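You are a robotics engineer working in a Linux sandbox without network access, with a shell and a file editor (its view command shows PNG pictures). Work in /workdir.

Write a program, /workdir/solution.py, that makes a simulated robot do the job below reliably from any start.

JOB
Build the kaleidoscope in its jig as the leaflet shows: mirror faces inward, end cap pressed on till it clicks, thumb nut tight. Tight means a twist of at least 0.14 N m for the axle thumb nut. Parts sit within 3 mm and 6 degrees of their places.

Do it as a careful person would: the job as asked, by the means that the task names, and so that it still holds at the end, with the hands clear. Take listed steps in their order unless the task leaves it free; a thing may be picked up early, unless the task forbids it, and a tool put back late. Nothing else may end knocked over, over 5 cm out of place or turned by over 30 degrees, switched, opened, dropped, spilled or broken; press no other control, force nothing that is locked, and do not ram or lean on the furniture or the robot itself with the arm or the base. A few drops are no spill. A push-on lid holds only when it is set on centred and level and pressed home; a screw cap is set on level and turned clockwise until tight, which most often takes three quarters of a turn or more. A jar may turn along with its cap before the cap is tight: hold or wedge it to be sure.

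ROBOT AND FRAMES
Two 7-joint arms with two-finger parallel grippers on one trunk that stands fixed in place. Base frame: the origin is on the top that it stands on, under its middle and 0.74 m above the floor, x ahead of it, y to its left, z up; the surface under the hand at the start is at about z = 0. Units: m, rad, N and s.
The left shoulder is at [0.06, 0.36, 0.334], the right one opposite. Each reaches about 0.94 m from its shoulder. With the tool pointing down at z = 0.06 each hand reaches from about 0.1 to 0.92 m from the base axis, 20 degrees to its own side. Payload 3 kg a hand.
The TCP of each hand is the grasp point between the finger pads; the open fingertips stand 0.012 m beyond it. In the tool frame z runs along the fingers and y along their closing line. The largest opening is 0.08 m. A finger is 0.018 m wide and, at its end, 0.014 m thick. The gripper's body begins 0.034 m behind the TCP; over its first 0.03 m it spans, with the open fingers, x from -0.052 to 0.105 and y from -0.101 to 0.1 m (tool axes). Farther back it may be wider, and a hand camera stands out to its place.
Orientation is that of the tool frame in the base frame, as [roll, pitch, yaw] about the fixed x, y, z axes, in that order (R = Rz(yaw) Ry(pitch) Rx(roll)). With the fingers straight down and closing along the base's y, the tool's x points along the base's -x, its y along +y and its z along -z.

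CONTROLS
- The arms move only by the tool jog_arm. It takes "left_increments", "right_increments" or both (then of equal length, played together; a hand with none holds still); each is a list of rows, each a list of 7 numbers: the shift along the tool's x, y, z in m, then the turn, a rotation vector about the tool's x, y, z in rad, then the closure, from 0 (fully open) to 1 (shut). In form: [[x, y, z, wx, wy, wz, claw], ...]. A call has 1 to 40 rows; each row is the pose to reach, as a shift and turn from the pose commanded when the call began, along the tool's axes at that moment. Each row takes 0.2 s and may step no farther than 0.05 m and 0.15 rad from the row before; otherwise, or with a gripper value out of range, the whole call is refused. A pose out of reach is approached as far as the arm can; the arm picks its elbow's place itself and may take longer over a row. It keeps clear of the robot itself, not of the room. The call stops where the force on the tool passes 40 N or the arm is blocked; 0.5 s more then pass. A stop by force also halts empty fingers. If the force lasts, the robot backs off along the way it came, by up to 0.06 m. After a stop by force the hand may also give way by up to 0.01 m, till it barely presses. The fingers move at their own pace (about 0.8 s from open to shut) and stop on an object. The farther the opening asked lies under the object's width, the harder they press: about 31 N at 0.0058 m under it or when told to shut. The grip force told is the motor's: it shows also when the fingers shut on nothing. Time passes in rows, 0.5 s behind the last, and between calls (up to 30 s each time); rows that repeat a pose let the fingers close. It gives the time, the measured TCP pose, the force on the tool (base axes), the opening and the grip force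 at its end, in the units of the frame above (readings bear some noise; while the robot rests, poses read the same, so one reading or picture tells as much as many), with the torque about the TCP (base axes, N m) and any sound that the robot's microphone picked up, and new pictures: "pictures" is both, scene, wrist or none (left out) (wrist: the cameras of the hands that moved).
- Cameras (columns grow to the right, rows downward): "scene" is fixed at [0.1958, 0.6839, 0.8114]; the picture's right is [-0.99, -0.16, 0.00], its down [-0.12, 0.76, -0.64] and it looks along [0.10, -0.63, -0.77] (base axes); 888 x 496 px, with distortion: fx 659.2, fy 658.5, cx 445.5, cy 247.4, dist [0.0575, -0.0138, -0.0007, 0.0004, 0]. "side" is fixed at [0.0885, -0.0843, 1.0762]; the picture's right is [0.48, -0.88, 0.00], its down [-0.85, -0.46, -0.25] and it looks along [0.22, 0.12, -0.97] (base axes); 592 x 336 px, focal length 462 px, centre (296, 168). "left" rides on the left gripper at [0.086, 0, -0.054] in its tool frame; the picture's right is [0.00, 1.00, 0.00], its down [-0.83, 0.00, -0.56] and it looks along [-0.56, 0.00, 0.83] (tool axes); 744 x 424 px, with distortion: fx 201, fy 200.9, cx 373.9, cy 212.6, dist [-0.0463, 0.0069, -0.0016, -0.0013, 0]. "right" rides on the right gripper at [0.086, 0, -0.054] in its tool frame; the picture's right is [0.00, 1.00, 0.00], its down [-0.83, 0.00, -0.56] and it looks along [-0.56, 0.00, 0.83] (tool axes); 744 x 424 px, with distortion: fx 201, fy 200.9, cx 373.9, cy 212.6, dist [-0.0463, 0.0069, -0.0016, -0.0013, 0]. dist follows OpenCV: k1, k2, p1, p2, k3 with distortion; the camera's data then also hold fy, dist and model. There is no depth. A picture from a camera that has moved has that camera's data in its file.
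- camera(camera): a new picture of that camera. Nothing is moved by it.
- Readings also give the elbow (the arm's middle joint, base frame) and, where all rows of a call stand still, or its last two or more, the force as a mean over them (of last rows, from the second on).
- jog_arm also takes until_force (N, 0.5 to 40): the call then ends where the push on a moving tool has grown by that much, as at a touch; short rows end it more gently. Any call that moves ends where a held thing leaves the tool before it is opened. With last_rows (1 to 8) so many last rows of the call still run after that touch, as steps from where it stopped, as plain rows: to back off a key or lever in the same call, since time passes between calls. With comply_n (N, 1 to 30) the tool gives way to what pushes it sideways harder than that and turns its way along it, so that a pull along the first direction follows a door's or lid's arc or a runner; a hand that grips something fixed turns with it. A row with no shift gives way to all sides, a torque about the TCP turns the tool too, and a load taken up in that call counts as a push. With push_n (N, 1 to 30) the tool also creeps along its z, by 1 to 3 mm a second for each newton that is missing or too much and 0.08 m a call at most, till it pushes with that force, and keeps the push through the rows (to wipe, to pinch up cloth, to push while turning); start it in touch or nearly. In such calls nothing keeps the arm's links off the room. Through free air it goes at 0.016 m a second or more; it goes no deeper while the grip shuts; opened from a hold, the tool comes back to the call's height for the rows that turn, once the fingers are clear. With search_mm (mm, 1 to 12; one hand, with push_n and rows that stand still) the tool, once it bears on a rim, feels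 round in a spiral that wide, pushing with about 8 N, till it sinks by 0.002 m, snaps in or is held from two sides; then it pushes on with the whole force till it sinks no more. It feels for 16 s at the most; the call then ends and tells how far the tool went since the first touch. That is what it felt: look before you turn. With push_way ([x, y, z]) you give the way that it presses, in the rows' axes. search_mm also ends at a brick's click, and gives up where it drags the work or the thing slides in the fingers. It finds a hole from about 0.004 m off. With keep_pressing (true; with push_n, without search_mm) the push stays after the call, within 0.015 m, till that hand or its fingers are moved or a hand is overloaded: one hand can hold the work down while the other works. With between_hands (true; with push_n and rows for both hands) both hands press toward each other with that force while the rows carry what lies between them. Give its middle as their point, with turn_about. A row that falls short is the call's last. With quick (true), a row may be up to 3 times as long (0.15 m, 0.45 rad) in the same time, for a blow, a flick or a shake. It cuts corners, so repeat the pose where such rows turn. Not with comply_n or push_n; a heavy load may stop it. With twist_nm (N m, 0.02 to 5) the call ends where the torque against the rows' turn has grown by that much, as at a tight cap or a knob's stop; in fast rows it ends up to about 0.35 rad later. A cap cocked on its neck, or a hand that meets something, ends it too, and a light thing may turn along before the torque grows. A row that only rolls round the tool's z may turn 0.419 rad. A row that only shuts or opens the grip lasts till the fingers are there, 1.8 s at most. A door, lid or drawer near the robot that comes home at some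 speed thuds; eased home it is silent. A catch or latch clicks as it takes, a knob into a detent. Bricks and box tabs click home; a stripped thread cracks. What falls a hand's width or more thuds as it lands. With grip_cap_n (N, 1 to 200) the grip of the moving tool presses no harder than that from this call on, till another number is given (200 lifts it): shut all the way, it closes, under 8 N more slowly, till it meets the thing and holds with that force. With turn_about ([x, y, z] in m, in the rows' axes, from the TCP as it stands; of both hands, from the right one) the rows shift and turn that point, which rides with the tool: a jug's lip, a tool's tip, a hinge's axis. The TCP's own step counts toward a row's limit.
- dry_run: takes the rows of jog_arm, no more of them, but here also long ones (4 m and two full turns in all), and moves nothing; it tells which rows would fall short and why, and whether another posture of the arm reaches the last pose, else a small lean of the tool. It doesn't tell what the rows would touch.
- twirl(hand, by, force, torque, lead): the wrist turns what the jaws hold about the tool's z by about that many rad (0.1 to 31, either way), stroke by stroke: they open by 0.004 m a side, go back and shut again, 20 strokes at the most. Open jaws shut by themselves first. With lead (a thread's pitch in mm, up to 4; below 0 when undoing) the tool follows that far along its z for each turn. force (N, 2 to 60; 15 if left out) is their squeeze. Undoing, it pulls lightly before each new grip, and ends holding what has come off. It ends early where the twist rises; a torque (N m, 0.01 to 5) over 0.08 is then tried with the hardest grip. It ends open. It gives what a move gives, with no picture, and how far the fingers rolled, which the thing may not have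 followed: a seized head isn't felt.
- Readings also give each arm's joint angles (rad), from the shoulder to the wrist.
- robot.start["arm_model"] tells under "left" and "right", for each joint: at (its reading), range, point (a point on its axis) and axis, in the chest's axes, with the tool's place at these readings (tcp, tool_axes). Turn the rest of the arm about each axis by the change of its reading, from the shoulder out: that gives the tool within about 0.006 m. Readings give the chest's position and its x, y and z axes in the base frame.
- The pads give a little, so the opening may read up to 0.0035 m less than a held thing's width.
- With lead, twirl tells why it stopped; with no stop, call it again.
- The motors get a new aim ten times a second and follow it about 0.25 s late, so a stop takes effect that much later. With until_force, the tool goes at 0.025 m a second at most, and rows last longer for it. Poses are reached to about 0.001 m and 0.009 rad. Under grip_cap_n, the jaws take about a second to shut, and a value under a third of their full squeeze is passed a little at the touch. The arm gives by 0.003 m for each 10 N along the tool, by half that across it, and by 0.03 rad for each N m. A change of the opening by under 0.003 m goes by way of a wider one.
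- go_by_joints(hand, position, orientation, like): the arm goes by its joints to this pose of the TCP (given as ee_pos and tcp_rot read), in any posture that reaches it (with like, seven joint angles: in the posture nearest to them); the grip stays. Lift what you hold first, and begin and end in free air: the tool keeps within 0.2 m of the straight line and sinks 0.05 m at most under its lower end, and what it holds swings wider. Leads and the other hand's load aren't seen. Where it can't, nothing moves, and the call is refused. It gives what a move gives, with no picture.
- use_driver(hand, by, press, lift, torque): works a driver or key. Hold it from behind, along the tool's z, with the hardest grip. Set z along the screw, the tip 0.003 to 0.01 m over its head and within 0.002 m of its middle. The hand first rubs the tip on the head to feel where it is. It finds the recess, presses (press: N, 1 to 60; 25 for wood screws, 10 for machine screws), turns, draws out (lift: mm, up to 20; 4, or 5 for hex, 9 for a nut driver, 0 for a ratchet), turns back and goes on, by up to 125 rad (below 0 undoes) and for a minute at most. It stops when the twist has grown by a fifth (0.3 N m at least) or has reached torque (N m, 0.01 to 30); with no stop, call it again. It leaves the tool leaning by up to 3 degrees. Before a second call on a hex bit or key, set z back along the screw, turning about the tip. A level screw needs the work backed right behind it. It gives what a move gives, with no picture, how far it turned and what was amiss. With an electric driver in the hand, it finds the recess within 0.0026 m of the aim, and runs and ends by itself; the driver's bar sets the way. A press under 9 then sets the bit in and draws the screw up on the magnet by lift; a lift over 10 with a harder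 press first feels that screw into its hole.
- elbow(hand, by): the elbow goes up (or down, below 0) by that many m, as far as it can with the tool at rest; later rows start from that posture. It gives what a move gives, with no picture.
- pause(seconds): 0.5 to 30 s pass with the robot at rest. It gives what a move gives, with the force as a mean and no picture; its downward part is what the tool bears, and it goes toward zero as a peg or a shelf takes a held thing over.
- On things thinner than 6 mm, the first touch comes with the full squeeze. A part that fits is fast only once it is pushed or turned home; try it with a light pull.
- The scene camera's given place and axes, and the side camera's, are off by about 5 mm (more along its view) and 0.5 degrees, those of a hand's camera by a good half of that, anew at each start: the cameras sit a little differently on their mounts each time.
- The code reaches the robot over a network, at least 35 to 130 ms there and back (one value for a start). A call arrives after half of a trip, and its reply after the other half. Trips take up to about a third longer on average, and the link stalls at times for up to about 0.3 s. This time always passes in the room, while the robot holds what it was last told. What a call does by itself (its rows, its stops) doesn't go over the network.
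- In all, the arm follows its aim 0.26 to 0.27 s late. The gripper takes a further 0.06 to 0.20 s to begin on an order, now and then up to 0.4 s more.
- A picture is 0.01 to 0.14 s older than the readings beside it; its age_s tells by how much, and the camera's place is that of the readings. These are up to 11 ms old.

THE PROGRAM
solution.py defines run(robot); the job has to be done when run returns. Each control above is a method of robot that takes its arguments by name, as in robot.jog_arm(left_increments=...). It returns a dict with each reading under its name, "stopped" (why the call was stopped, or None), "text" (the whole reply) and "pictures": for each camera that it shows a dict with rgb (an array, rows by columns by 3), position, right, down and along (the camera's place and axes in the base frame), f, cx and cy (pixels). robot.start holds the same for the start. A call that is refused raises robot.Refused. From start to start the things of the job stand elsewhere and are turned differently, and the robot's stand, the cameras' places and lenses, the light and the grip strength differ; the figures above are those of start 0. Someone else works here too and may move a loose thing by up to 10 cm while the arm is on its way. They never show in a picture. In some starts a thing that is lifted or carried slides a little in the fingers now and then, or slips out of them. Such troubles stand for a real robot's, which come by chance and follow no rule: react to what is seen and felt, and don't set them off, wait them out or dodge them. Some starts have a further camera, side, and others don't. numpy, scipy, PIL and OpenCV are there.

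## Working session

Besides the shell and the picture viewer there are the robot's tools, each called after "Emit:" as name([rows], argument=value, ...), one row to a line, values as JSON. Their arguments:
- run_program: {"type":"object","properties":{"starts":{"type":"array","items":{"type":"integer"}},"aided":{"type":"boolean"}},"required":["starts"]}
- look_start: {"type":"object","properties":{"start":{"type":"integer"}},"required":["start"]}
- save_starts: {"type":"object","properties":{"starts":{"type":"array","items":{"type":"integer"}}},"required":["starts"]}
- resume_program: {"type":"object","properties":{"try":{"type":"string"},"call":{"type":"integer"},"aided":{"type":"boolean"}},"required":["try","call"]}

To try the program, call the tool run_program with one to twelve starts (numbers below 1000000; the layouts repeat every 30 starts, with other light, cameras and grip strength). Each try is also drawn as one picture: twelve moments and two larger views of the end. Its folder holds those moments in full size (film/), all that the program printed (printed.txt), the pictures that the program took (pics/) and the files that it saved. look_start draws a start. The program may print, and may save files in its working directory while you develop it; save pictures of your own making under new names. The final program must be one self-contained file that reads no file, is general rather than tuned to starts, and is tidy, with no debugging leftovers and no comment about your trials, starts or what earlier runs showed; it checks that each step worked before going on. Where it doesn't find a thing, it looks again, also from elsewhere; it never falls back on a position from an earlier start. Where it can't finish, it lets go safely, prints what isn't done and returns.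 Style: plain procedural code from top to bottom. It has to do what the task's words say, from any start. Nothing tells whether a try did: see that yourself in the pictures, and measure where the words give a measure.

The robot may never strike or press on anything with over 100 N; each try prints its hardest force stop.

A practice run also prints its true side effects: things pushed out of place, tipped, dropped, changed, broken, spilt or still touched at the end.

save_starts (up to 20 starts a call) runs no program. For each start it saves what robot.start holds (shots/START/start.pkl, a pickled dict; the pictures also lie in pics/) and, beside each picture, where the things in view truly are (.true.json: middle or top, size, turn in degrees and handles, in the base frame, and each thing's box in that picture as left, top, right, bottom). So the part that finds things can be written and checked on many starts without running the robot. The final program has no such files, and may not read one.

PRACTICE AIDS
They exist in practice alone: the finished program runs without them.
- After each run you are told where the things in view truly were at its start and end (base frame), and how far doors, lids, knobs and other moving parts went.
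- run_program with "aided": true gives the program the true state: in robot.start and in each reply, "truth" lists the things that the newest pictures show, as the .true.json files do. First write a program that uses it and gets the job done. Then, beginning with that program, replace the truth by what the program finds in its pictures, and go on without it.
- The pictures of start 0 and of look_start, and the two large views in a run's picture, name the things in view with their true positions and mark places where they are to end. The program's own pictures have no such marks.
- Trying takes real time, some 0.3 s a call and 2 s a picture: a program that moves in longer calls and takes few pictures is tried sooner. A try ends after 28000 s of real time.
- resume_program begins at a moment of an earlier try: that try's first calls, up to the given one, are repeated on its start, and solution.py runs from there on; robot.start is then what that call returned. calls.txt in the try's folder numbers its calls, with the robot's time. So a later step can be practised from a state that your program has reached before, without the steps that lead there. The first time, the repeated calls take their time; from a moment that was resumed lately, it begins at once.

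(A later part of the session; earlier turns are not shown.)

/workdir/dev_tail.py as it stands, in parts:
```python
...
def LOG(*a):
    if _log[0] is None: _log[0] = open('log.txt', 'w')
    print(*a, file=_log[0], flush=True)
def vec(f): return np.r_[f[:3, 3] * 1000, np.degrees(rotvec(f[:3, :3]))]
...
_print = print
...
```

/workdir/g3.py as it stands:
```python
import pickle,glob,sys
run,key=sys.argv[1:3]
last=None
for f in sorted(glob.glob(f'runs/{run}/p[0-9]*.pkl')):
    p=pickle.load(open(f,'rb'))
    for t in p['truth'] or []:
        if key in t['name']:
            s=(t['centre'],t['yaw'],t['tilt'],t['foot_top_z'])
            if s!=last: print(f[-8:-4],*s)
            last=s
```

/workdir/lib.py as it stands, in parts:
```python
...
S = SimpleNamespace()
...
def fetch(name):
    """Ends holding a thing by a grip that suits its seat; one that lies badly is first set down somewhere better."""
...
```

```bash
cd /workdir; ls runs | tail -30; ls runs/057_start165; sed -n 300,345p runs/057_start165/calls.txt | cut -c1-400; cat runs/057_start165/printed.txt | head -30
```

```text
052_start130
052_start131
052_start132
053_start132
054_start133
054_start134
054_start135
054_start136
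054_start137
054_start138
054_start139
054_start140
054_start141
054_start142
054_start143
054_start144
055_start133
056_start133
057_start145
057_start146
057_start147
057_start148
057_start149
057_start150
057_start153
057_start159
057_start161
057_start163
057_start165
057_start170
calls.txt
film
film.png
pics
printed.txt
solution.py
300 472.5 s jog_arm
301 476.9 s jog_arm
302 477.9 s jog_arm
303 479.0 s pause
304 479.1 s camera
305 481.1 s jog_arm
306 483.7 s jog_arm
307 484.8 s pause
308 484.9 s camera
309 489.1 s go_by_joints
310 491.3 s jog_arm
311 493.8 s go_by_joints
312 496.3 s go_by_joints
313 497.4 s go_by_joints
314 498.6 s go_by_joints
315 499.7 s pause
316 499.8 s camera
317 502.3 s jog_arm
318 503.4 s pause
319 503.4 s camera
320 505.3 s jog_arm
321 506.5 s jog_arm
322 507.7 s jog_arm
323 508.7 s jog_arm
324 509.9 s jog_arm
325 510.7 s jog_arm
326 513.5 s jog_arm
327 514.9 s go_by_joints
328 515.8 s go_by_joints
329 517.0 s jog_arm
330 518.1 s go_by_joints
331 519.0 s go_by_joints
332 520.3 s jog_arm
333 521.5 s go_by_joints
334 522.9 s go_by_joints
335 524.0 s go_by_joints
336 525.1 s go_by_joints
337 526.2 s pause
338 526.3 s camera
339 528.8 s jog_arm
340 529.9 s pause
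341 530.0 s camera
342 531.8 s jog_arm
343 533.0 s jog_arm
344 534.2 s jog_arm
345 535.0 s jog_arm
nut: the arm fell short in a straight move
nut: the arm fell short in a straight move
nut: the arm fell short in a straight move
nut: the arm fell short in a straight move
nut: the arm fell short in a straight move
nut: the arm fell short in a straight move
nut: the arm fell short in a straight move
nut: the arm fell short in a straight move
nut: the arm fell short in a straight move
nut: the arm fell short in a straight move
nut: the arm fell short in a straight move
nut: the arm fell short in a straight move
nut: the arm fell short in a straight move
nut: the arm fell short in a straight move
nut: the arm fell short in a straight move
nut: the arm fell short in a straight move
nut: the arm fell short in a straight move
nut: the arm fell short in a straight move
nut: the arm fell short in a straight move
nut: the arm fell short in a straight move
nut: the arm fell short in a straight move
nut: the arm fell short in a straight move
nut: the arm fell short in a straight move
nut: the arm fell short in a straight move
nut: the arm fell short in a straight move
nut: the arm fell short in a straight move
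nut: the arm fell short in a straight move
nut: the arm fell short in a straight move
nut: the arm fell short in a straight move
nut: the arm fell short in a straight move
```

```bash
cd /workdir; cat build.sh; ls; cat src/z*.py 2>/dev/null | head -150; ls runs/054_start135 runs/052_start123
```

```text
#!/bin/bash
cd /workdir
cat src/[a-z]_*.py > lib.py
if [ "$1" = final ]; then grep -v 'S\.dbg' lib.py > solution.py; else cat lib.py dev_tail.py > solution.py; fi
python -m py_compile solution.py
__pycache__
b2.py
b3.py
b4.py
b5.py
ba0.py
bench.py
bound.pkl
build.sh
c1.py
c10.py
c2.py
c3.py
c4.py
c5.py
c6.py
c7.py
c8.py
c9.py
cal.pkl
cal0R.npy
cases.pkl
cases_043.pkl
dev.json
dev_tail.py
devlib.py
dims.py
dl.py
dr.py
dv.py
e1.py
e2.py
e3.py
e4.py
e5.py
e_tmp.py
ed.py
fake.py
final_1155.py
final_1315.py
g1.py
g2.py
g3.py
g4.py
g5.py
geo.py
idx.pkl
idx.py
inj.py
kin.py
kin2.py
lay.py
lg.sh
lib.py
lq.sh
lst.py
lst2.py
lz.sh
m1.pkl
m1.py
m2.pkl
m2.py
m3.py
m4.py
m5.pkl
m5.py
m6.py
m7.py
m8.pkl
m8.py
m9.py
mont.py
mounts.pkl
mounts2.pkl
o1.txt
o2.txt
ov.py
pics
pk.py
q1.py
q10.py
q11.py
q12.py
q13.py
q14.py
q15.py
q16.py
q17.py
q2.py
q3.py
q4.py
q5.py
q6.py
q7.py
q8.py
q9.py
r1.py
r2.py
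r3.py
r4.py
r5.py
r6.py
r7.py
refusals.pkl
rows.pkl
runs
shots
solution.py
src
src_032
src_039
src_0530
src_0600
src_0815
src_0930
src_1155
src_1315
st.py
start0
t1.py
t10.py
t11.py
t12.py
t2.py
t3.py
t4.py
t5.py
t6.py
t7.py
t8.py
t9.py
tr.py
u1.pkl
u1.py
v
x1.py
x_drop.py
x_drop2.py
x_dry.py
x_fetch.py
x_inject.py
x_nut.py
x_roll.py
x_sq.py
runs/052_start123:
calls.txt
film
film.png
log.txt
p001.pkl
p002.pkl
p003.pkl
p004.pkl
p005.pkl
p006.pkl
p007.pkl
p008.pkl
p009.pkl
p010.pkl
p011.pkl
p012.pkl
p013.pkl
p014.pkl
p015.pkl
p016.pkl
p017.pkl
p018.pkl
p019.pkl
p020.pkl
p021.pkl
p022.pkl
p023.pkl
p024.pkl
p025.pkl
p026.pkl
p027.pkl
p028.pkl
p029.pkl
p030.pkl
p031.pkl
p032.pkl
p033.pkl
p034.pkl
p035.pkl
p036.pkl
p037.pkl
p038.pkl
p039.pkl
p040.pkl
p041.pkl
p042.pkl
p043.pkl
p044.pkl
p045.pkl
p046.pkl
p047.pkl
p048.pkl
p049.pkl
p050.pkl
p051.pkl
p052.pkl
p053.pkl
p054.pkl
p055.pkl
p056.pkl
p057.pkl
p058.pkl
p059.pkl
p060.pkl
p061.pkl
p062.pkl
p063.pkl
p064.pkl
p065.pkl
p066.pkl
pics
printed.txt
solution.py
state_cap.pkl
state_green_wheel.pkl
state_mirror_1.pkl
state_mirror_2.pkl
state_mirror_3.pkl
state_nut.pkl
state_red_wheel.pkl
state_room_for_the_wheels.pkl
state_spacer.pkl
state_survey.pkl

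runs/054_start135:
calls.txt
film
film.png
pics
printed.txt
solution.py
```

```bash
cd /workdir; cat src/b_shapes.py | sed -n 1,103p
```

```text
# ---------------------------------------------------------------- shapes (given in mm)

def ring(radius, corners=24, first=0):
    angles = np.radians(first + np.arange(corners) * 360 / corners)
    return radius * np.c_[np.cos(angles), np.sin(angles)]


def triangle(inradius, blunt=0.1):
    """One side faces +x, the apex -x. The corners are cut back by blunt."""
    half = (np.sqrt(3) * inradius - blunt * 2 / np.sqrt(3))
    return np.concatenate([np.array([[inradius, -half], [inradius, half]]) @ rot('z', turn)[:2, :2].T for turn in (0, 120, 240)])


def oblong(x0, x1, y0, y1):
    return np.array([[x0, y0], [x1, y0], [x1, y1], [x0, y1]], float)


def solid(outline, low, high, tint=None):
    """An upright convex prism. tint weighs red, green and blue so that it outshines what lies behind it."""
    outline, low, high = np.array(outline) * MM, low * MM, high * MM
    sides = np.roll(outline, -1, 0) - outline
    normals = unit(np.c_[sides[:, 1], -sides[:, 0]])
    planes = np.r_[np.c_[normals, np.zeros(len(normals)), (normals * outline).sum(1)], [[0, 0, 1, high], [0, 0, -1, -low]]]
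    rim = np.concatenate([corner + np.outer(np.arange(0, 1, 1 / np.ceil(np.linalg.norm(side) / 0.01)), side)
                          for corner, side in zip(outline, sides)])
    levels = np.linspace(low, high, int((high - low) / 0.012) + 2)
    lid = (rim[::2] + outline.mean(0)) / 2
    skin = np.concatenate([np.c_[rim, np.full(len(rim), z)] for z in levels] + [np.c_[lid, np.full(len(lid), high)]])
    return SimpleNamespace(outline=outline, low=low, high=high, round=len(outline) > 8, planes=planes, rim=rim, skin=skin, tint=tint)


def wheel(pane_tint, hub_tint):
    return [solid(ring(38), 0, 3.3), solid(ring(35.3), -0.1, 0, pane_tint), solid(ring(2.6), -0.1, 0, DARK),
            solid(ring(35.5), 4.1, 4.3, pane_tint), solid(ring(7.75), 4.3, 14.2, hub_tint), solid(ring(2.6), 14.2, 14.3, DARK)]


BOARD_HALF, BOARD_TOP = np.array([0.165, 0.36]), 0.012
AXLE, AXLE_TIP = np.array([0.023, 0.0, 0.0]), 0.2005
# Pictures are balanced so that the board has this colour.
WOOD = np.array([1.15, 1.03, 0.82])
DARK, BRASS, RED, GREEN, GREY = (-0.6, -0.6, -0.6), (0.7, 0.05, -1.05), (0.8, -0.3, -0.5), (-0.8, 0.6, 0.2), (-0.9, 0, 1.25)
MIRROR_BACK = (-0.8, 0.1, -0.8)
HOLDERS = [(-20, y) for y in (130, 195, 260)]
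MIRRORS = ['mirror 1', 'mirror 2', 'mirror 3']
# A mirror's frame is at one end, with x out of its dark back.
MIRROR_FOOT = np.array([0, 0, -0.122])
OTHER_END = pose(MIRROR_FOOT, rot('x', 180))
MIRROR_FACE = np.array([(0.001, y, z) for y in (-0.009, 0, 0.009) for z in np.arange(-0.11, 0, 0.02)])
SHAPES = {
    'board': [solid(oblong(-165, 165, -360, 360), 0, 11.3), solid(oblong(-165, 165, -360, 360), 11.8, 12, (1, 0, 0))],
    'jig': [solid(triangle(28.4), 12, 42.5, DARK)] + [solid(oblong(-10, 10, -23, 23) + place, 12, 36) for place in HOLDERS],
    'barrel': [solid(triangle(16.45, 2.6), 12, 122.5, (-0.7, 0, 0.7)), solid(ring(4.5, 6) + (23, 0), 100, 151),
               solid(ring(2.3) + (23, 0), 151, 200.5, BRASS)],
    'mirror': [solid(oblong(-1, 1, -16, 16), -122, 0, MIRROR_BACK)],
    'fallen mirror': [solid(oblong(-1, 1, -16, 16), -122, 0, GREY)],
    'cap': [solid(triangle(16.7), 0, 17.3, BRASS), solid(ring(12.9), 17.3, 24), solid(ring(10.2), 24, 24.1, GREY)],
    'red wheel': wheel((0.4, -0.2, -0.8), None),
    'green wheel': wheel((-1, 0.25, 0.1), BRASS),
    'spacer': [solid(ring(6.85), 0, 10, DARK)],
    'nut': [solid(ring(2.3), -0.1, 0, DARK), solid(ring(6.5), 0, 5.2, BRASS), solid(ring(12.2), 5.2, 14.3, BRASS), solid(ring(2.3), 14.3, 14.4, DARK)],
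}
# The other loose parts, the easiest to find first: tint, radius, the width and the height at which the fingertips take them,
# and the tilts in degrees at which they may come to rest. PROPPED is the tilt of one that lies on an edge or on something else.
PROPPED = 16
PARTS = {name: SimpleNamespace(tint=tint, radius=radius * MM, width=width * MM, grip_at=grip_at * MM, tilts=tilts)
         for name, tint, radius, width, grip_at, tilts in (
             ('red wheel', RED, 38, 15.5, 6, (0, PROPPED, 180)), ('green wheel', GREEN, 38, 15.5, 6, (0, PROPPED, 180)),
             ('cap', BRASS, 26, 26, 18.7, (0, PROPPED, 90, 119.6, 180)), ('nut', BRASS, 12.3, 25, 2.5, (0, 90, 180, 42.4)),
             ('spacer', DARK, 7, 14, 1.5, (0, 90)))}


def thing(kind, frame, doubt=(1, 1, 0, 0, 0, 0)):
    """doubt tells how unsure its place is along and about each of the base's axes, compared with the others."""
    return SimpleNamespace(kind=kind, frame=frame, solids=SHAPES[kind], doubt=np.array(doubt))


def skin_of(item):
    return np.concatenate([part.skin for part in item.solids])


def middle_of(item):
    return apply(item.frame, (item.solids[0].low + item.solids[-1].high) / 2 * UP)


def radius_of(name):
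    return PARTS[name].radius if name in PARTS else 0.06


def laid(item, place):
    """A thing's frame when it is moved so that its middle is over a place and its lowest point level with that."""
    return shifted(item.frame, np.subtract(place, (*middle_of(item)[:2], apply(item.frame, skin_of(item))[:, 2].min())))


def hand_blocks(opening):
    """The gripper as boxes in the tool frame, each a pair of opposite corners; the two fingertips come first."""
    side = opening / 2 / MM
    blocks = [[(-9, way * side, -8), (9, way * (side + 14), 12)] for way in (1, -1)]
    blocks += [[(-11, way * side, -36), (11, way * (side + 26), -8)] for way in (1, -1)]
    blocks += [[(-21, -103, -64), (21, 103, -33)], [(-30, -99, -102), (30, 99, -62)],
               [(-55, -21, -105), (-20, 21, -42)], [(68, -23, -70), (106, 23, -42)], [(20, -23, -120), (115, 23, -64)]]
    return np.sort(np.array(blocks, float), axis=1) * MM
```

```bash
cd /workdir; cat dev_tail.py; cat x_dry.py | head -80; cat x_fetch.py; cat st.py; grep -l . runs/*start15/log.txt runs/*start45/log.txt runs/*start75/log.txt runs/*start105/log.txt 2>/dev/null
```

```text
# ================================================================ development hooks
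import json, os, pickle, time
np.set_printoptions(precision=2, suppress=True, linewidth=220)
_log = [None]; _n = [0, 0, 0]; _t0 = time.time()
def LOG(*a):
    if _log[0] is None: _log[0] = open('log.txt', 'w')
    print(*a, file=_log[0], flush=True)
def vec(f): return np.r_[f[:3, 3] * 1000, np.degrees(rotvec(f[:3, :3]))]
def state():
    st = {k: v for k, v in vars(S).items() if k not in ('robot', 'dbg', 'dbg2')}
    st['reply'] = {k: v for k, v in S.reply.items() if k not in ('pictures', 'text', 'arm_model')}
    return st
class Proxy:
    def __init__(self, robot): self.r = robot; self.start = robot.start; self.Refused = robot.Refused
    def __getattr__(self, name):
        def call(**k):
            h = S.arm.hand
            try: r = getattr(self.r, name)(**k)
            except self.Refused as e:
                LOG('  - REFUSED', name, h, np.array(k.get('position', 0)) * 1000, np.array(k.get('like', 0)), 'from', S.q, str(e)[:100]); raise
            _n[0] += 1
            if name == 'camera':
                _n[1] += 1; pic = dict(r['pictures'][k['camera']]); pic['state'] = state(); pic['truth'] = r.get('truth')
                pic['rgb'] = cv2.imencode('.png', pic['rgb'])[1]
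                pickle.dump(pic, open('p%03d.pkl' % _n[1], 'wb')); LOG('  %d PIC %d' % (_n[0], _n[1]), 'drift', _n[2])
                for t in r.get('truth') or []:
                    w = S.held.kind.split()[0] if S.held else '-'
                    if w in t['name'] and t['centre'][2] > .085: LOG('      truth', t['name'], t['centre'], t['yaw'], t['tilt'], t['foot_top_z'])
            elif name == 'pause' and k['seconds'] == 0.5: _n[2] = (np.array(r[h + '_ee_pos']) - S.tool[:3, 3]) * 1000
            else:
                opt = {a: b for a, b in k.items() if 'incr' not in a and a not in ('position', 'orientation', 'like', 'hand', 'push_way')}
                extra = {a: b for a, b in r.items() if b and not a.startswith(('left_', 'right_', 'chest', 'right joints', 'left joints', 'stopped in')) and a not in ('text', 'truth', 'pictures', 't', 'stopped')}
                LOG('  %d %s%s t%.0f/%.0f' % (_n[0], name[:3], h[0].upper(), r['t'], time.time() - _t0), (np.array(r[h + '_ee_pos']) * 1000).round(1), np.array(r[h + '_joint angles']), 'w%.1f' % (r[h + '_grip_width'] * 1000),
                    'F', r[h + '_ft_force'], r[h + '_moment'][2], opt or '', extra or '', ('STOP ' + r['stopped'].replace('the force on the tool changed by as much as was asked', 'touch')[:130].split(';')[0]) if r['stopped'] else '')
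            return r
        return call
_fit = fit
def fit(views, items, spreads, *a):
    before = items[0].frame; r = _fit(views, items, spreads, *a)
    if not S.__dict__.get('quiet'): LOG('    fit', items[0].kind, '%.2f %d' % r, 'moved', vec(inverse(before) @ items[0].frame), 'at', vec(items[0].frame)[:3], 'mount %s' % vec(S.arm.mount) if a else '')
    return r
def _quiet(f):
    def g(*a, **k):
        q = S.__dict__.get('quiet'); S.quiet = True
        try: r = f(*a, **k)
        finally: S.quiet = q
        if f.__name__ == 'find': LOG('    find', a[0], r, '%.2f %d' % getattr(S,'dbg2',(0,0)), (vec(S.things[a[0]].frame)[:3], round(float(tilt_of(S.things[a[0]].frame)))) if r else '')
        if f.__name__ == 'best_pose' and not q and r[1]: LOG('    best_pose %.2f tilt %.0f' % (r[0], tilt_of(r[1].frame)))
        if f.__name__ == 'effort': LOG('    effort', a[0], a[1].__name__, S.arm.hand, '%.2f' % r)
        return r
    return g
find, best_pose, review, effort = _quiet(find), _quiet(best_pose), _quiet(review), _quiet(effort)
def _logged(f):
    def g(*a, **k):
        LOG('>', f.__name__, *[x if isinstance(x, str) else round(x, 3) for x in a if isinstance(x, (str, float))]); return f(*a, **k)
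    return g
draw_out, pick, put_down, line_up, locate, get_clear, carry_to_seat, seen_in_seat, park = map(_logged, (draw_out, pick, put_down, line_up, locate, get_clear, carry_to_seat, seen_in_seat, park))
_print = print
def print(*a, **k):
    if 'file' in k: return _print(*a, **k)
    LOG('PRINT', *a)
    if a[0].startswith(('Not done', 'The ')): _print(*a)
_attempt = attempt
def attempt(name, step):
    LOG('=== STEP', name, 'after call', _n[0]); pickle.dump((state(), _n[0]), open('state_%s.pkl' % name.replace(' ', '_'), 'wb'))
    return _attempt(name, step)
_run = run
def run(robot):
    global STEPS, begin
    cfg = json.load(open('/workdir/dev.json'))
    if cfg.get('exp'): exec(open('/workdir/' + cfg['exp']).read(), globals())
    names = [n for n, _ in STEPS]
    if cfg.get('state'):
        st, _n[0] = pickle.load(open('/workdir/runs/%s/state_%s.pkl' % (cfg['state'], cfg['step'].replace(' ', '_')), 'rb'))
        for it in [*st['things'].values(), st['board']]: it.solids = SHAPES[it.kind]
        STEPS = STEPS[names.index(cfg['step']):]
        def begin(robot): vars(S).update(st); S.robot = robot
    STEPS = [s for s in STEPS if s[0] not in cfg.get('skip', [])]
    if cfg.get('until'): STEPS = STEPS[:[n for n, _ in STEPS].index(cfg['until']) + 1]
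    _run(Proxy(robot))
    LOG('END real', round(time.time() - _t0), 'cpu', round(time.process_time()))
import re
def _row(goal):
    m=inverse(S.aim)@goal; return np.r_[m[:3,3],rotvec(m[:3,:3])].tolist()
def _exp(_):
    rnd=np.random.default_rng(int(S.robot.start['right_ee_pos'][0]*1e4)); out=[]
    base=np.array([.06,-.36,0])
    for hand in ('left','right'):
        use_hand(hand)
        if hand=='left': use_hand('right'); use_hand('left')
        for yaw0 in (0,90,180,270):
            T=pose((.36,-.25,.25) if hand=='left' else (.42,-.33,.28),rot('z',yaw0)@DOWN)
            try: go_to_best(T[None],T[None],[0])
            except Setback: continue
            for k in range(110):
                b=rnd.uniform(-50,100); way=np.array([np.cos(np.radians(b)),np.sin(np.radians(b)),0])
                z=rnd.choice([.01,.03,.06,.1,.15],p=[.35,.2,.2,.15,.1]); lean=rnd.choice([0,15,30,45,60,-20]); yaw=yaw0+rnd.uniform(-60,60)
                R=rot('z',yaw)@rot('y',lean)@DOWN
                if R[:,2]@way>.2: R=rot('z',yaw)@rot('y',-lean)@DOWN
                A,B=pose(base+way*.3+z*UP,R),pose(base+way*.04+z*UP,R)
                try: r=S.robot.r.dry_run(**{hand+'_increments':[[*_row(A),.7],[*_row(B),.7]]})
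                except S.robot.Refused as e: LOG(e); continue
                out.append((hand,S.q,S.aim,A,B,r['text'],np.array(S.reply[OTHER[hand]+'_joint angles'])))
            pickle.dump(out,open('dry.pkl','wb'))
STEPS=[('survey',_exp)]
def _fetch_step(_):
    near = [n for n in ('spacer', 'nut') if n not in S.things or S.things[n].frame[2, 3] < 0.011 or tilt_of(S.things[n].frame) > 30]
    S.near = getattr(S, 'near', None) or near[0]
    fetch(S.near); LOG('FETCHED'); _print('fetched', S.near, S.reply['t'])
STEPS = [STEPS[0], ('fetch', _fetch_step)]
STEP_TIME = 400
import pickle, numpy as np, cv2, importlib, sys
from lib import *
import lib
np.set_printoptions(precision=2, suppress=True, linewidth=220)
_start=[]
def use(st):
    vars(S).clear(); vars(S).update(st)
    if 'arms' not in st:
        start=pickle.load(open('/workdir/shots/0/start.pkl','rb')) if not _start else _start[0]
        _start[:]=[start]
        S.arms={h:read_arm(start,h) for h in OTHER}; switch_arm('right'); S.arm.mount=st['mount']; S.arm.balance=st['balance']
        S.failures=Counter(); S.held_name=S.held and S.held.kind
    for it in [*S.things.values(), S.board] + ([S.held] if S.held else []): it.solids = SHAPES[it.kind]
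def load_pic(run, n):
    p = pickle.load(open('runs/%s/p%03d.pkl' % (run, n), 'rb')); use(p['state']); p['rgb'] = cv2.imdecode(p['rgb'], 1)
    return view_of(p), p
def load_step(run, step):
    use(pickle.load(open('runs/%s/state_%s.pkl' % (run, step.replace(' ', '_')), 'rb'))[0])
def vec(f): return np.r_[f[:3, 3] * 1000, np.degrees(rotvec(f[:3, :3]))]
def overlay(view, items, scale=3, box=None):
    im = cv2.resize(np.clip(view.image, 0, 255).astype(np.uint8)[..., ::-1].copy(), None, fx=scale, fy=scale, interpolation=cv2.INTER_CUBIC)
    allp = []
    for it in items:
        p = edges_of(it, view)[0]
        if len(p):
            px = project(view, apply(it.frame, p)); allp.append(px)
            for x, y in px: cv2.circle(im, (int((x + .5) * scale), int((y + .5) * scale)), 1, (255, 0, 255), -1)
    if box is None and allp:
        a = np.concatenate(allp); lo = np.maximum(a.min(0) - 25, 0); hi = a.max(0) + 25; box = (*lo, *hi)
    if box is not None:
        x0, y0, x1, y1 = [int(b * scale) for b in box]; im = im[y0:y1, x0:x1]
    return im
def montage(ims, path='v/a.png', h=420, width=1400):
    ims = [cv2.resize(i, (max(1, int(i.shape[1] * h / i.shape[0])), h), interpolation=cv2.INTER_AREA) for i in ims]
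    rows, row = [], []
    for i in ims:
        i = i[:, :width]
        if sum(r.shape[1] for r in row) + i.shape[1] > width: rows.append(row); row = []
        row.append(i)
    rows.append(row)
    out = [np.pad(np.hstack(r), ((0, 0), (0, width - sum(i.shape[1] for i in r)), (0, 0))) for r in rows]
    cv2.imwrite(path, np.vstack(out))
def crop(view,point,half=.025,size=200):
    c=project(view,np.array([point]))[0]; r=half/np.linalg.norm(eye_of(view)-point)*view.focus[0]*1.1; s=size/2/r
    return cv2.warpAffine(np.clip(view.image,0,255).astype(np.uint8)[...,::-1].copy(),np.array([[s,0,size/2-s*c[0]],[0,s,size/2-s*c[1]]]),(size,size),flags=cv2.INTER_CUBIC)
def pics(key,cond,dist=(0,.16)):
    I=pickle.load(open('idx.pkl','rb')); out=[]
    for f,(T,h,pos) in I.items():
        for t in T or []:
            if key in t['name'] and cond(t,h) and dist[0]<np.linalg.norm(np.subtract(t['centre'],pos))<dist[1]: out.append((f[5:-9],int(f[-7:-4]),t))
    return out
runs/034_start15/log.txt
runs/035_start15/log.txt
runs/037_start15/log.txt
runs/044_start15/log.txt
runs/045_start15/log.txt
runs/046_start15/log.txt
runs/047_start15/log.txt
runs/040_start45/log.txt
runs/044_start45/log.txt
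runs/046_start45/log.txt
runs/047_start45/log.txt
runs/048_start45/log.txt
runs/049_start45/log.txt
```

```bash
cd /workdir; grep -c 'fell short' runs/0[45]*/log.txt | grep -v ':0'; grep -c 'fell short' runs/05*/printed.txt | grep -v ':0'; cat runs/054_start135/printed.txt
```

```text
runs/040_start33/log.txt:3
runs/040_start41/log.txt:1
runs/040_start45/log.txt:4
runs/040_start48/log.txt:4
runs/040_start60/log.txt:4
runs/040_start66/log.txt:2
runs/040_start70/log.txt:2
runs/044_start15/log.txt:3
runs/044_start45/log.txt:1
runs/046_start15/log.txt:1
runs/050_start106/log.txt:5
runs/054_start135/printed.txt:5
runs/057_start165/printed.txt:41
green wheel: the green wheel does not lie as it did
nut: the nut does not lie as it did
nut: the arm fell short in a straight move
nut: the arm fell short in a straight move
nut: the arm fell short in a straight move
nut: the arm fell short in a straight move
nut: the arm fell short in a straight move
The kaleidoscope is built.
```

```bash
cd /workdir; cat > x_fetch2.py <<'E'
def _fetch_step(_):
    fetch('nut'); LOG('FETCHED'); _print('fetched', S.reply['t'])
STEPS = [STEPS[0], ('nut', _fetch_step)]
STEP_TIME = 100
_play = play
def play(rows, goal, **o):
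    r = _play(rows, goal, **o)
    if goal is not None and not r['stopped'] and np.linalg.norm((goal - S.tool)[:3, 3]) > 0.004:
        LOG('SHORT', vec(goal), vec(S.tool), r['text'][:1500])
    return r
E
echo '{"exp":"x_fetch2.py"}' > dev.json; ./build.sh
```

```text
(no output)
```

Emit:
run_program(starts=[165,135,195], aided=true)

```text
start 165: the program ran to its end; ended at 146 s after 104 calls; force stops 0; side effects: none; picture: runs/058_start165/film.png
truly, at the start (base frame, m): mirror strip middle [0.299, 0.0, 0.077], turned -90.0 degrees; mirror strip middle [0.299, 0.065, 0.077], turned -90.0 degrees; mirror strip middle [0.299, 0.13, 0.077], turned -90.0 degrees; red colour wheel middle [0.243, -0.402, 0.019], turned -112.0 degrees; green colour wheel middle [0.199, -0.161, 0.019], turned -13.0 degrees; black spacer middle [0.175, -0.071, 0.017], turned -168.0 degrees; brass end cap middle [0.424, -0.085, 0.024], turned 65.0 degrees; axle thumb nut middle [0.141, -0.435, 0.012], turned -90.0 degrees; kaleidoscope leaflet middle [0.618, -0.055, 0.133], turned -95.0 degrees; kaleidoscope barrel middle [0.317, -0.13, 0.106], turned -90.0 degrees; kaleidoscope work board middle [0.32, -0.13, 0.021], turned -90.0 degrees
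truly, at the end (base frame, m): mirror strip middle [0.299, 0.0, 0.077], turned -90.0 degrees; mirror strip middle [0.299, 0.065, 0.077], turned -90.0 degrees; mirror strip middle [0.299, 0.13, 0.077], turned -90.0 degrees; red colour wheel middle [0.243, -0.402, 0.019], turned -112.0 degrees; green colour wheel middle [0.199, -0.161, 0.019], turned -13.0 degrees; black spacer middle [0.175, -0.071, 0.017], turned -168.0 degrees; brass end cap middle [0.424, -0.085, 0.024], turned 65.0 degrees; axle thumb nut middle [0.141, -0.435, 0.012], turned -90.0 degrees; kaleidoscope barrel middle [0.317, -0.13, 0.106], turned -90.0 degrees; kaleidoscope work board middle [0.32, -0.13, 0.021], turned -90.0 degrees
Not done: nut

start 135: the program ran to its end; ended at 314 s after 208 calls; force stops 0; side effects: none; picture: runs/058_start135/film.png
truly, at the start (base frame, m): mirror strip middle [0.299, 0.0, 0.077], turned -90.0 degrees; mirror strip middle [0.299, 0.065, 0.077], turned -90.0 degrees; mirror strip middle [0.299, 0.13, 0.077], turned -90.0 degrees; red colour wheel middle [0.243, -0.402, 0.019], turned -112.0 degrees; green colour wheel middle [0.199, -0.161, 0.019], turned -13.0 degrees; black spacer middle [0.175, -0.071, 0.017], turned -168.0 degrees; brass end cap middle [0.424, -0.085, 0.024], turned 65.0 degrees; axle thumb nut middle [0.141, -0.435, 0.012], turned -90.0 degrees; kaleidoscope leaflet middle [0.618, -0.055, 0.133], turned -95.0 degrees
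truly, at the end (base frame, m): mirror strip middle [0.299, 0.0, 0.077], turned -90.0 degrees; mirror strip middle [0.299, 0.065, 0.077], turned -90.0 degrees; mirror strip middle [0.299, 0.13, 0.077], turned -90.0 degrees; red colour wheel middle [0.243, -0.402, 0.019], turned -112.0 degrees; green colour wheel middle [0.199, -0.161, 0.019], turned -13.0 degrees; black spacer middle [0.175, -0.071, 0.017], turned -168.0 degrees; brass end cap middle [0.424, -0.085, 0.024], turned 65.0 degrees; axle thumb nut middle [0.221, -0.27, 0.019], turned -18.0 degrees
fetched 289.3
The kaleidoscope is built.

start 195: the program ran to its end; ended at 139 s after 85 calls; force stops 0; side effects: none; picture: runs/058_start195/film.png
truly, at the start (base frame, m): mirror strip middle [0.299, 0.0, 0.077], turned -90.0 degrees; mirror strip middle [0.299, 0.065, 0.077], turned -90.0 degrees; mirror strip middle [0.299, 0.13, 0.077], turned -90.0 degrees; red colour wheel middle [0.243, -0.402, 0.019], turned -112.0 degrees; green colour wheel middle [0.199, -0.161, 0.019], turned -13.0 degrees; black spacer middle [0.175, -0.071, 0.017], turned -168.0 degrees; brass end cap middle [0.424, -0.085, 0.024], turned 65.0 degrees; axle thumb nut middle [0.141, -0.435, 0.012], turned -90.0 degrees; kaleidoscope leaflet middle [0.618, -0.055, 0.133], turned -95.0 degrees; kaleidoscope barrel middle [0.317, -0.13, 0.106], turned -90.0 degrees; kaleidoscope work board middle [0.32, -0.13, 0.021], turned -90.0 degrees
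truly, at the end (base frame, m): mirror strip middle [0.299, 0.0, 0.077], turned -90.0 degrees; mirror strip middle [0.299, 0.065, 0.077], turned -90.0 degrees; mirror strip middle [0.299, 0.13, 0.077], turned -90.0 degrees; red colour wheel middle [0.243, -0.402, 0.019], turned -112.0 degrees; green colour wheel middle [0.199, -0.161, 0.019], turned -13.0 degrees; black spacer middle [0.175, -0.071, 0.017], turned -168.0 degrees; brass end cap middle [0.424, -0.085, 0.024], turned 65.0 degrees; axle thumb nut middle [0.141, -0.429, 0.013], turned -90.0 degrees
Not done: nut
```

```bash
cd /workdir; for r in 165 195; do echo == $r; sed -n '/STEP nut/,$p' runs/058_start$r/log.txt | cut -c1-330 | head -70; done
```

```text
== 165
=== STEP nut after call 19
> pick nut
    effort nut grips_for right inf
    effort nut grips_for left inf
> draw_out nut
    effort nut touches_for right 6.47
    effort nut touches_for left inf
  20 jogR t31/43 [ 320.4 -129.   265.8] [ 0.7  -0.54  0.03  2.79  0.02  0.89 -2.43] w80.0 F [0.1, 0.2, -0.4] 0.0   
  21 go_R t33/45 [ 325.4 -289.5  219.9] [ 0.14 -0.5   0.09  2.84  0.1   1.12 -1.58] w80.0 F [-0.4, -0.1, -0.4] -0.01   
  22 go_R t35/46 [ 257.2 -390.4  197. ] [-0.41 -0.46  0.15  2.89  0.19  1.34 -0.74] w80.0 F [0.0, -0.1, -0.5] -0.02   
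  23 go_R t37/48 [ 180.8 -415.   197.8] [-1.02 -0.42  0.28  2.94  0.29  1.57  0.07] w80.0 F [0.1, 0.1, 0.0] 0.03   
  24 go_R t38/50 [ 181.5 -414.7  147.9] [-1.02 -0.22  0.29  2.96  0.29  1.36  0.07] w80.0 F [0.0, 0.0, -1.4] -0.02   
  25 go_R t39/50 [ 181.5 -414.7   97.5] [-1.02  0.01  0.29  2.94  0.27  1.15  0.07] w80.0 F [-0.8, 0.0, -0.4] 0.01   
  27 PIC 7 drift [0.  0.1 0.1]
    fit nut 0.86 55 moved [ 0.    0.21  0.03  0.96  0.   -0.  ] at [ 148.37 -434.56   12.2 ] 
    fit nut 0.85 55 moved [ 0.    0.06  0.02  0.14  0.   -0.  ] at [ 148.34 -434.62   12.2 ] 
    best_pose 0.79 tilt 90
  28 jogR t43/55 [ 181.7 -415.4   65.7] [-1.03  0.16  0.26  2.92  0.26  1.02  0.07] w80.0 F [0.6, 0.3, 0.0] 0.03 {'until_force': 4}  
  30 PIC 8 drift [0. 0. 0.]
    fit nut 0.91 54 moved [ 0.    0.19 -0.11 -0.44  0.    0.  ] at [ 148.45 -434.81   12.2 ] 
  31 jogR t46/59 [ 181.7 -415.6   41.5] [-1.02  0.27  0.25  2.89  0.24  0.93  0.08] w80.0 F [0.4, 0.2, 0.6] 0.0 {'until_force': 4}  
  32 jogR t48/60 [ 182.1 -414.7   40.6] [-1.02  0.28  0.25  2.89  0.24  0.92  0.08] w80.0 F [-0.7, -0.1, -0.7] 0.02 {'until_force': 2} {'right hand out of reach, approached as far as the arm can': "row 3 (row 3: the arm would meet the robot's body; short by 0.004 m and 0.0 rad)"} 
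SHORT [ 181.54 -409.17   29.84  -64.96 -111.05  -33.81] [ 182.1  -414.7    40.6   -65.01 -110.86  -33.78] t: 47.6
left_ee_pos: [0.3658, 0.1727, 1.043]
left_tcp_rot: [1.887, 0.747, 1.241]
left_ft_force: [0.5, 0.1, 0.4]
left_moment: [-0.02, 0.0, 0.02]
left_grip_width: 0.0802
left_finger_force: 0.0
left_joint angles: [0.524, -0.4, 0.01, 1.098, 0.017, 1.103, -0.806]
left_elbow: [0.0178, 0.3823, 0.6582]
right_ee_pos: [0.1821, -0.4147, 0.0406]
right_tcp_rot: [-3.138, -0.962, 2.079]
right_ft_force: [-0.7, -0.1, -0.7]
right_moment: [-0.02, 0.0, 0.02]
right_grip_width: 0.08
right_finger_force: 0.0
right_joint angles: [-1.016, 0.279, 0.248, 2.892, 0.239, 0.923, 0.077]
right_elbow: [0.1652, -0.4882, 0.6174]
right hand out of reach, approached as far as the arm can: row 3 (row 3: the arm would meet the robot's body; short by 0.004 m and 0.0 rad)
right joints allow a turn about the tool's z of: [0.0, -1.396]
chest position: [0.0, 0.0001, 0.3341]
chest axes: [[1.0, 0.0, 0.0], [0.0, 1.0, 0.0], [0.0, 0.0, 1.0]]
PRINT nut: the arm fell short in a straight move
> get_clear
  33 jogR t49/61 [ 181.9 -414.6   39.5] [-1.02  0.28  0.25  2.89  0.24  0.92  0.08] w80.0 F [0.3, 0.3, -0.1] 0.01   
  34 jogR t52/63 [ 181.9 -415.    60. ] [ 0.2   0.29 -0.81  2.89  0.56  1.11 -0.18] w80.0 F [0.0, 0.0, 0.8] -0.02 {'until_force': 12}  
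> pick nut
    effort nut grips_for right inf
    effort nut grips_for left inf
> draw_out nut
    effort nut touches_for right 6.20
    effort nut touches_for left inf
  35 jogR t56/68 [ 181.9 -415.    60. ] [ 0.2   0.29 -0.81  2.89  0.56  1.11 -0.18] w80.0 F [0.7, 0.7, 0.3] -0.01   
  36 go_R t58/70 [ 182.1 -414.6  109.5] [ 0.2  -0.09 -0.99  2.96  0.2   1.17  0.15] w80.0 F [0.1, 0.2, -1.0] -0.02   
  37 go_R t59/71 [ 181.6 -414.6  160. ] [ 0.04 -0.41 -0.93  2.97 -0.02  1.36  0.39] w80.0 F [0.2, 0.6, -0.4] -0.02   
  38 go_R t60/72 [ 181.6 -415.   220.7] [-0.03 -0.69 -0.87  2.94 -0.07  1.6   0.57] w80.0 F [0.2, 0.3, 0.0] 0.01   
  39 go_R t62/74 [ 181.7 -414.6  197.6] [-0.71 -0.41 -0.07  2.95  0.21  1.54  0.18] w80.0 F [0.4, 0.5, -0.3] -0.04   
  40 go_R t63/75 [ 181.5 -415.1  147.6] [-0.69 -0.21 -0.07  2.96  0.23  1.34  0.13] w80.0 F [0.4, -0.6, 0.5] -0.01   
  41 go_R t64/76 [ 181.2 -415.    97.5] [-0.67  0.01 -0.07  2.94  0.28  1.15  0.06] w80.0 F [1.1, 0.1, -0.7] 0.01   
  43 PIC 9 drift [0.1 0.  0.2]
    fit nut 0.83 55 moved [ 0.   -0.3   0.19  1.11  0.   -0.  ] at [ 148.26 -434.52   12.2 ] 
    fit nut 0.82 55 moved [ 0.    0.03  0.02 -0.    0.    0.  ] at [ 148.24 -434.55   12.2 ] 
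    best_pose 0.74 tilt 90
  44 jogR t68/81 [ 181.7 -415.5   66.1] [-0.67  0.15 -0.07  2.92  0.33  1.03  0.02] w80.0 F [-0.1, 0.5, 0.0] -0.02 {'until_force': 4}  
  46 PIC 10 drift [0. 0. 0.]
    fit nut 0.90 55 moved [ 0.   -0.28 -0.45 -2.    0.    0.  ] at [ 148.69 -434.26   12.2 ] 
  47 jogR t71/84 [ 181.1 -414.2   42.5] [-0.66  0.26 -0.05  2.89  0.34  0.96 -0.02] w80.0 F [-0.5, -0.1, -0.7] 0.02 {'until_force': 4}  
  48 jogR t73/85 [ 181.1 -413.2   40.6] [-0.66  0.27 -0.04  2.88  0.35  0.95 -0.02] w80.0 F [0.3, -0.4, 0.0] 0.01 {'until_force': 2} {'right hand out of reach, approached as far as the arm can': "row 3 (row 3: the arm would meet the robot's body; short by 0.004 m and 0.0 rad)"} 
SHORT [ 181.14 -407.62   29.84  -63.36 -111.75  -32.98] [ 181.1  -413.2    40.6   -63.41 -111.58  -33.28] t: 72.6
== 195
=== STEP nut after call 20
> pick nut
    effort nut grips_for right inf
    effort nut grips_for left inf
> draw_out nut
    effort nut touches_for right 6.38
    effort nut touches_for left inf
  21 jogR t36/49 [ 319.5 -134.   265.6] [ 0.69 -0.56  0.02  2.8   0.01  0.9  -2.44] w79.9 F [0.2, -0.2, 0.0] 0.0   
  22 go_R t39/52 [ 319.3 -133.5  315.7] [ 0.7  -0.63  0.02  2.71  0.01  1.06 -2.43] w79.9 F [0.1, 0.1, -0.5] -0.02   
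  23 go_R t40/53 [ 319.4 -133.9  366.3] [ 0.7  -0.67  0.01  2.61  0.01  1.2  -2.43] w79.9 F [-0.1, -1.6, 0.5] 0.03   
  24 go_R t41/53 [ 318.9 -134.3  425.8] [ 0.71 -0.69  0.01  2.47  0.01  1.36 -2.43] w79.9 F [0.0, -0.1, -0.3] -0.03   
  25 go_R t42/54 [ 319.2 -133.8  506. ] [ 0.71 -0.66  0.01  2.24  0.    1.56 -2.43] w79.9 F [-0.4, -0.2, -0.3] 0.03   
  26 go_R t44/56 [ 477.6 -104.3  342.5] [ 0.41 -0.15  0.14  2.19 -0.    1.16 -1.81] w79.9 F [-0.2, -0.9, 0.1] 0.0   
  27 go_R t46/58 [ 370.1 -306.4  310.4] [-0.58 -0.71  0.73  2.6   0.29  1.39 -1.47] w79.9 F [-0.5, -0.1, 0.0] -0.02   
  28 go_R t48/59 [ 131.  -482.3  189. ] [-1.62 -1.23  1.34  3.01  0.57  1.59 -1.11] w79.9 F [-0.2, -0.1, -0.7] -0.01   
  29 go_R t50/61 [ 130.8 -482.8  139.3] [-1.71 -1.15  1.56  3.01  0.74  1.46 -1.09] w79.9 F [0.0, 0.0, 0.6] 0.01   
  30 go_R t51/62 [ 131.2 -482.3   89. ] [-1.83 -1.11  1.81  2.98  0.94  1.34 -1.09] w79.9 F [-0.5, 0.2, -0.3] 0.0   
  32 PIC 7 drift [-0.1  0.   0.2]
    fit nut 0.44 57 moved [-1.74  1.63  0.    0.    0.    0.  ] at [ 137.82 -434.64    0.1 ] 
    fit nut 0.44 57 moved [0.17 0.16 0.   0.   0.   0.  ] at [ 137.99 -434.48    0.1 ] 
    best_pose 0.74 tilt 90
PRINT nut: the nut does not lie as it did
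> get_clear
  33 jogR t54/65 [ 131.1 -482.3   89.2] [-1.83 -1.11  1.81  2.98  0.94  1.34 -1.1 ] w79.9 F [0.0, -0.1, 0.3] -0.02   
  34 jogR t55/66 [ 130.7 -482.1  109.1] [-1.77 -1.13  1.71  3.    0.87  1.39 -1.09] w79.9 F [-0.7, 0.7, 0.2] 0.02 {'until_force': 12}  
> pick nut
    effort nut grips_for right inf
    effort nut grips_for left inf
> draw_out nut
    effort nut touches_for right 6.22
    effort nut touches_for left inf
  35 jogR t60/72 [ 130.7 -482.1  109. ] [-1.77 -1.13  1.71  3.    0.86  1.39 -1.09] w79.9 F [0.8, 0.4, -0.2] 0.01   
  36 go_R t61/73 [ 130.2 -481.6  159.3] [-1.64 -1.14  1.44  3.03  0.65  1.49 -1.06] w79.9 F [-0.1, 0.7, -0.1] 0.0   
  37 go_R t62/74 [ 129.9 -481.9  208.7] [-1.58 -1.22  1.23  3.    0.47  1.61 -1.08] w79.9 F [0.2, 0.0, 0.8] -0.02   
  38 go_R t65/76 [ 371.7 -329.   310. ] [-0.54 -0.66  0.65  2.6   0.2   1.38 -0.76] w79.9 F [-0.2, -0.2, -0.1] 0.0   
  39 go_R t67/79 [ 477.1 -104.6  342.4] [ 0.37 -0.15  0.18  2.2   0.    1.15 -0.52] w79.9 F [0.8, 0.8, 0.4] 0.02   
  40 go_R t69/80 [ 360.7 -378.8  330. ] [-0.3  -0.43  0.16  2.47  0.12  1.6  -0.19] w79.9 F [-0.1, 0.4, -0.1] 0.03   
  41 go_R t71/82 [ 182.1 -414.6  337.9] [-0.97 -0.72  0.16  2.75  0.25  2.06  0.15] w79.9 F [-0.1, 0.4, 0.7] -0.04   
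  42 go_R t72/83 [ 182.3 -415.   257.9] [-0.95 -0.58  0.18  2.88  0.26  1.8   0.12] w79.9 F [0.4, -0.7, 0.3] 0.0   
  43 go_R t73/84 [ 182.4 -415.2  197.9] [-1.02 -0.41  0.27  2.93  0.29  1.57  0.08] w79.9 F [0.7, 0.1, 0.2] 0.01   
  44 go_R t74/85 [ 182.7 -414.9  147.8] [-1.02 -0.22  0.29  2.95  0.29  1.36  0.07] w79.9 F [-0.4, -0.3, -0.5] -0.03   
  45 go_R t76/86 [ 181.9 -414.7   98.1] [-1.02  0.01  0.28  2.94  0.27  1.15  0.07] w79.9 F [-0.2, -0.2, 0.4] 0.0   
  47 PIC 8 drift [ 0.1 -0.1  0.1]
    fit nut 0.85 55 moved [ 0.    0.37  1.65 -5.44  0.    0.  ] at [ 147.68 -435.43   12.2 ] 
    fit nut 0.85 55 moved [ 0.   -0.09  0.04 -0.05  0.    0.  ] at [ 147.64 -435.34   12.2 ] 
    best_pose 0.79 tilt 90
  48 jogR t79/91 [ 178.5 -412.3   66. ] [-0.99  0.16  0.28  2.92  0.2   1.02  0.07] w79.9 F [0.8, -0.8, -0.1] -0.01 {'until_force': 4}  
  50 PIC 9 drift [ 0.  -0.1  0.1]
    fit nut 0.88 56 moved [ 0.   -0.08 -0.4   2.92  0.   -0.  ] at [ 148.03 -435.24   12.2 ] 
  51 jogR t82/94 [ 179.8 -414.2   41.7] [-1.    0.28  0.25  2.89  0.2   0.93  0.07] w79.9 F [-0.8, 0.0, -0.7] -0.01 {'until_force': 4}  
  52 jogR t84/96 [ 180.  -412.5   38.5] [-0.99  0.29  0.25  2.89  0.2   0.92  0.08] w79.9 F [0.1, 0.4, 1.7] 0.02 {'until_force': 2} {'right hand out of reach, approached as far as the arm can': "row 4 (row 4: the arm would meet the robot's body; short by 0.004 m and 0.0 rad)"} STOP stopped in row 4 (right hand): touch
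  53 jogR t85/97 [ 180.7 -428.4   38.3] [-1.    0.3   0.22  2.86  0.16  0.94  0.07] w79.9 F [0.2, 0.1, 0.5] 0.0 {'push_n': 3, 'until_force': 12}  
DRAW [  0.34 -15.99   0.  ]
  54 jogR t86/98 [ 180.5 -434.6   49.1] [-1.01  0.25  0.21  2.86  0.16  0.99  0.07] w79.9 F [0.4, 0.5, -0.1] 0.0 {'until_force': 8}  
  55 jogR t89/100 [ 180.2 -434.2   89.7] [-1.    0.07  0.22  2.89  0.19  1.13  0.06] w79.9 F [-0.2, 0.3, -0.1] -0.03 {'until_force': 12}  
    effort nut grips_for right inf
    effort nut grips_for left inf
> draw_out nut
    effort nut touches_for right 5.61
    effort nut touches_for left inf
  56 jogR t93/105 [ 180.2 -434.2   89.6] [-1.    0.07  0.22  2.89  0.19  1.13  0.06] w79.9 F [-0.3, 0.4, -0.1] -0.02   
  57 go_R t95/107 [ 118.4 -487.9   97.4] [-1.01  0.02  0.17  2.92 -0.28  1.15 -0.07] w79.9 F [-0.5, -0.2, -0.9] 0.01   
  59 PIC 10 drift [0.2 0.1 0. ]
    fit nut 0.33 52 moved [ 0.   -1.18 -0.32  5.64  0.   -0.  ] at [ 148.53 -443.65   12.2 ] 
  60 go_R t97/110 [  96.  -463.2   97.6] [-1.19 -0.02 -0.04  2.98 -0.01  1.14  0.  ] w79.9 F [-0.9, 0.0, 0.5] -0.03   
  62 PIC 11 drift [ 0.1 -0.2  0. ]
  63 go_R t100/113 [ 118.8 -487.9   97.5] [-0.97  0.02  0.14  2.92 -0.28  1.15 -0.07] w79.9 F [0.1, -0.6, -0.3] 0.02   
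    fit nut 0.27 106 moved [ 0.   -1.04  0.38  1.99  0.   -0.  ] at [ 148.23 -442.58   12.2 ] 
    best_pose 0.28 tilt 90
    find nut True 0.72 0 (array([ 149.23, -430.45,   12.2 ]), 90)
```

```bash
cd /workdir; sed -n '/STEP nut/,$p' runs/058_start135/log.txt | grep -E 'PRINT|DRAW|effort|^>|find|truth' | cut -c1-200 | head -90; python g3.py 058_start135 nut | cut -c1-200 | head -40
```

```text
> pick nut
    effort nut grips_for right inf
    effort nut grips_for left inf
> draw_out nut
    effort nut touches_for right 6.37
    effort nut touches_for left inf
PRINT nut: the arm fell short in a straight move
> get_clear
PRINT nut: the arm fell short in a straight move
> get_clear
PRINT nut: the arm fell short in a straight move
> pick nut
    effort nut grips_for right inf
    effort nut grips_for left inf
> draw_out nut
    effort nut touches_for right 6.09
    effort nut touches_for left inf
PRINT nut: the arm fell short in a straight move
> get_clear
PRINT nut: the arm fell short in a straight move
> get_clear
PRINT nut: the arm fell short in a straight move
> pick nut
    effort nut grips_for right inf
    effort nut grips_for left inf
> draw_out nut
    effort nut touches_for right 6.22
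    effort nut touches_for left inf
DRAW [ -0.03 -15.99   0.  ]
    effort nut grips_for right inf
    effort nut grips_for left inf
> draw_out nut
    effort nut touches_for right 5.77
    effort nut touches_for left inf
DRAW [ -0.42 -15.98   0.  ]
    effort nut grips_for right inf
    effort nut grips_for left inf
> draw_out nut
    effort nut touches_for right 5.57
    effort nut touches_for left inf
DRAW [ -0.15 -15.99   0.  ]
    effort nut grips_for right inf
    effort nut grips_for left inf
> draw_out nut
    effort nut touches_for right 5.52
    effort nut touches_for left inf
DRAW [  0.25 -15.99   0.  ]
    effort nut grips_for right 16.86
    effort nut grips_for left inf
> put_down
      truth axle thumb nut [0.421, -0.329, 0.088] -8.0 73 [0.069, 0.106]
    find nut True 0.95 0 (array([ 422.28, -342.04,   12.1 ]), 0)
> pick nut
    effort nut grips_for right 0.57
    effort nut grips_for left 0.61
> park
> put_down
    find nut True 0.97 0 (array([ 220.65, -270.13,   12.1 ]), 0)
> get_clear
> park
PRINT The kaleidoscope is built.
p001 [0.141, -0.435, 0.012] -90.0 90 [-0.003, 0.027]
p013 [0.141, -0.441, 0.012] -90.0 90 [-0.003, 0.027]
p016 [0.141, -0.448, 0.012] -90.0 90 [-0.006, 0.03]
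p019 [0.141, -0.454, 0.012] -90.0 90 [-0.003, 0.027]
p022 [0.141, -0.462, 0.013] 89.0 90 [-0.004, 0.029]
p025 [0.14, -0.483, 0.073] 82.0 90 [0.056, 0.09]
p026 [0.421, -0.329, 0.088] -8.0 73 [0.069, 0.106]
p027 [0.423, -0.342, 0.019] -19.0 0 [0.012, 0.026]
p036 [0.422, -0.342, 0.079] -19.0 0 [0.072, 0.086]
p037 [0.221, -0.27, 0.069] -18.0 0 [0.061, 0.076]
p038 [0.221, -0.27, 0.019] -18.0 0 [0.012, 0.026]
```

```bash
cd /workdir; for r in 047_start15 049_start45 048_start45; do echo == $r; grep -E 'PRINT|DRAW|effort|^>|STEP' runs/$r/log.txt | cut -c1-120 | tail -28;  done
```

```text
== 047_start15
    effort nut touches_for right 5.52
    effort nut touches_for left inf
DRAW [  0.44 -15.98   0.  ]
    effort nut grips_for right 16.82
    effort nut grips_for left inf
PRINT fetch: the nut does not lie as it did
> get_clear
> pick nut
    effort nut grips_for right inf
    effort nut grips_for left inf
> draw_out nut
    effort nut touches_for right 5.73
    effort nut touches_for left inf
DRAW [  0.31 -15.99   0.  ]
    effort nut grips_for right 16.60
    effort nut grips_for left inf
> put_down
> pick nut
    effort nut grips_for right 8.14
    effort nut grips_for left 7.47
> park
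> put_down
> pick nut
    effort nut grips_for left 0.58
> put_down
> get_clear
> park
PRINT The kaleidoscope is built.
== 049_start45
== 048_start45
```

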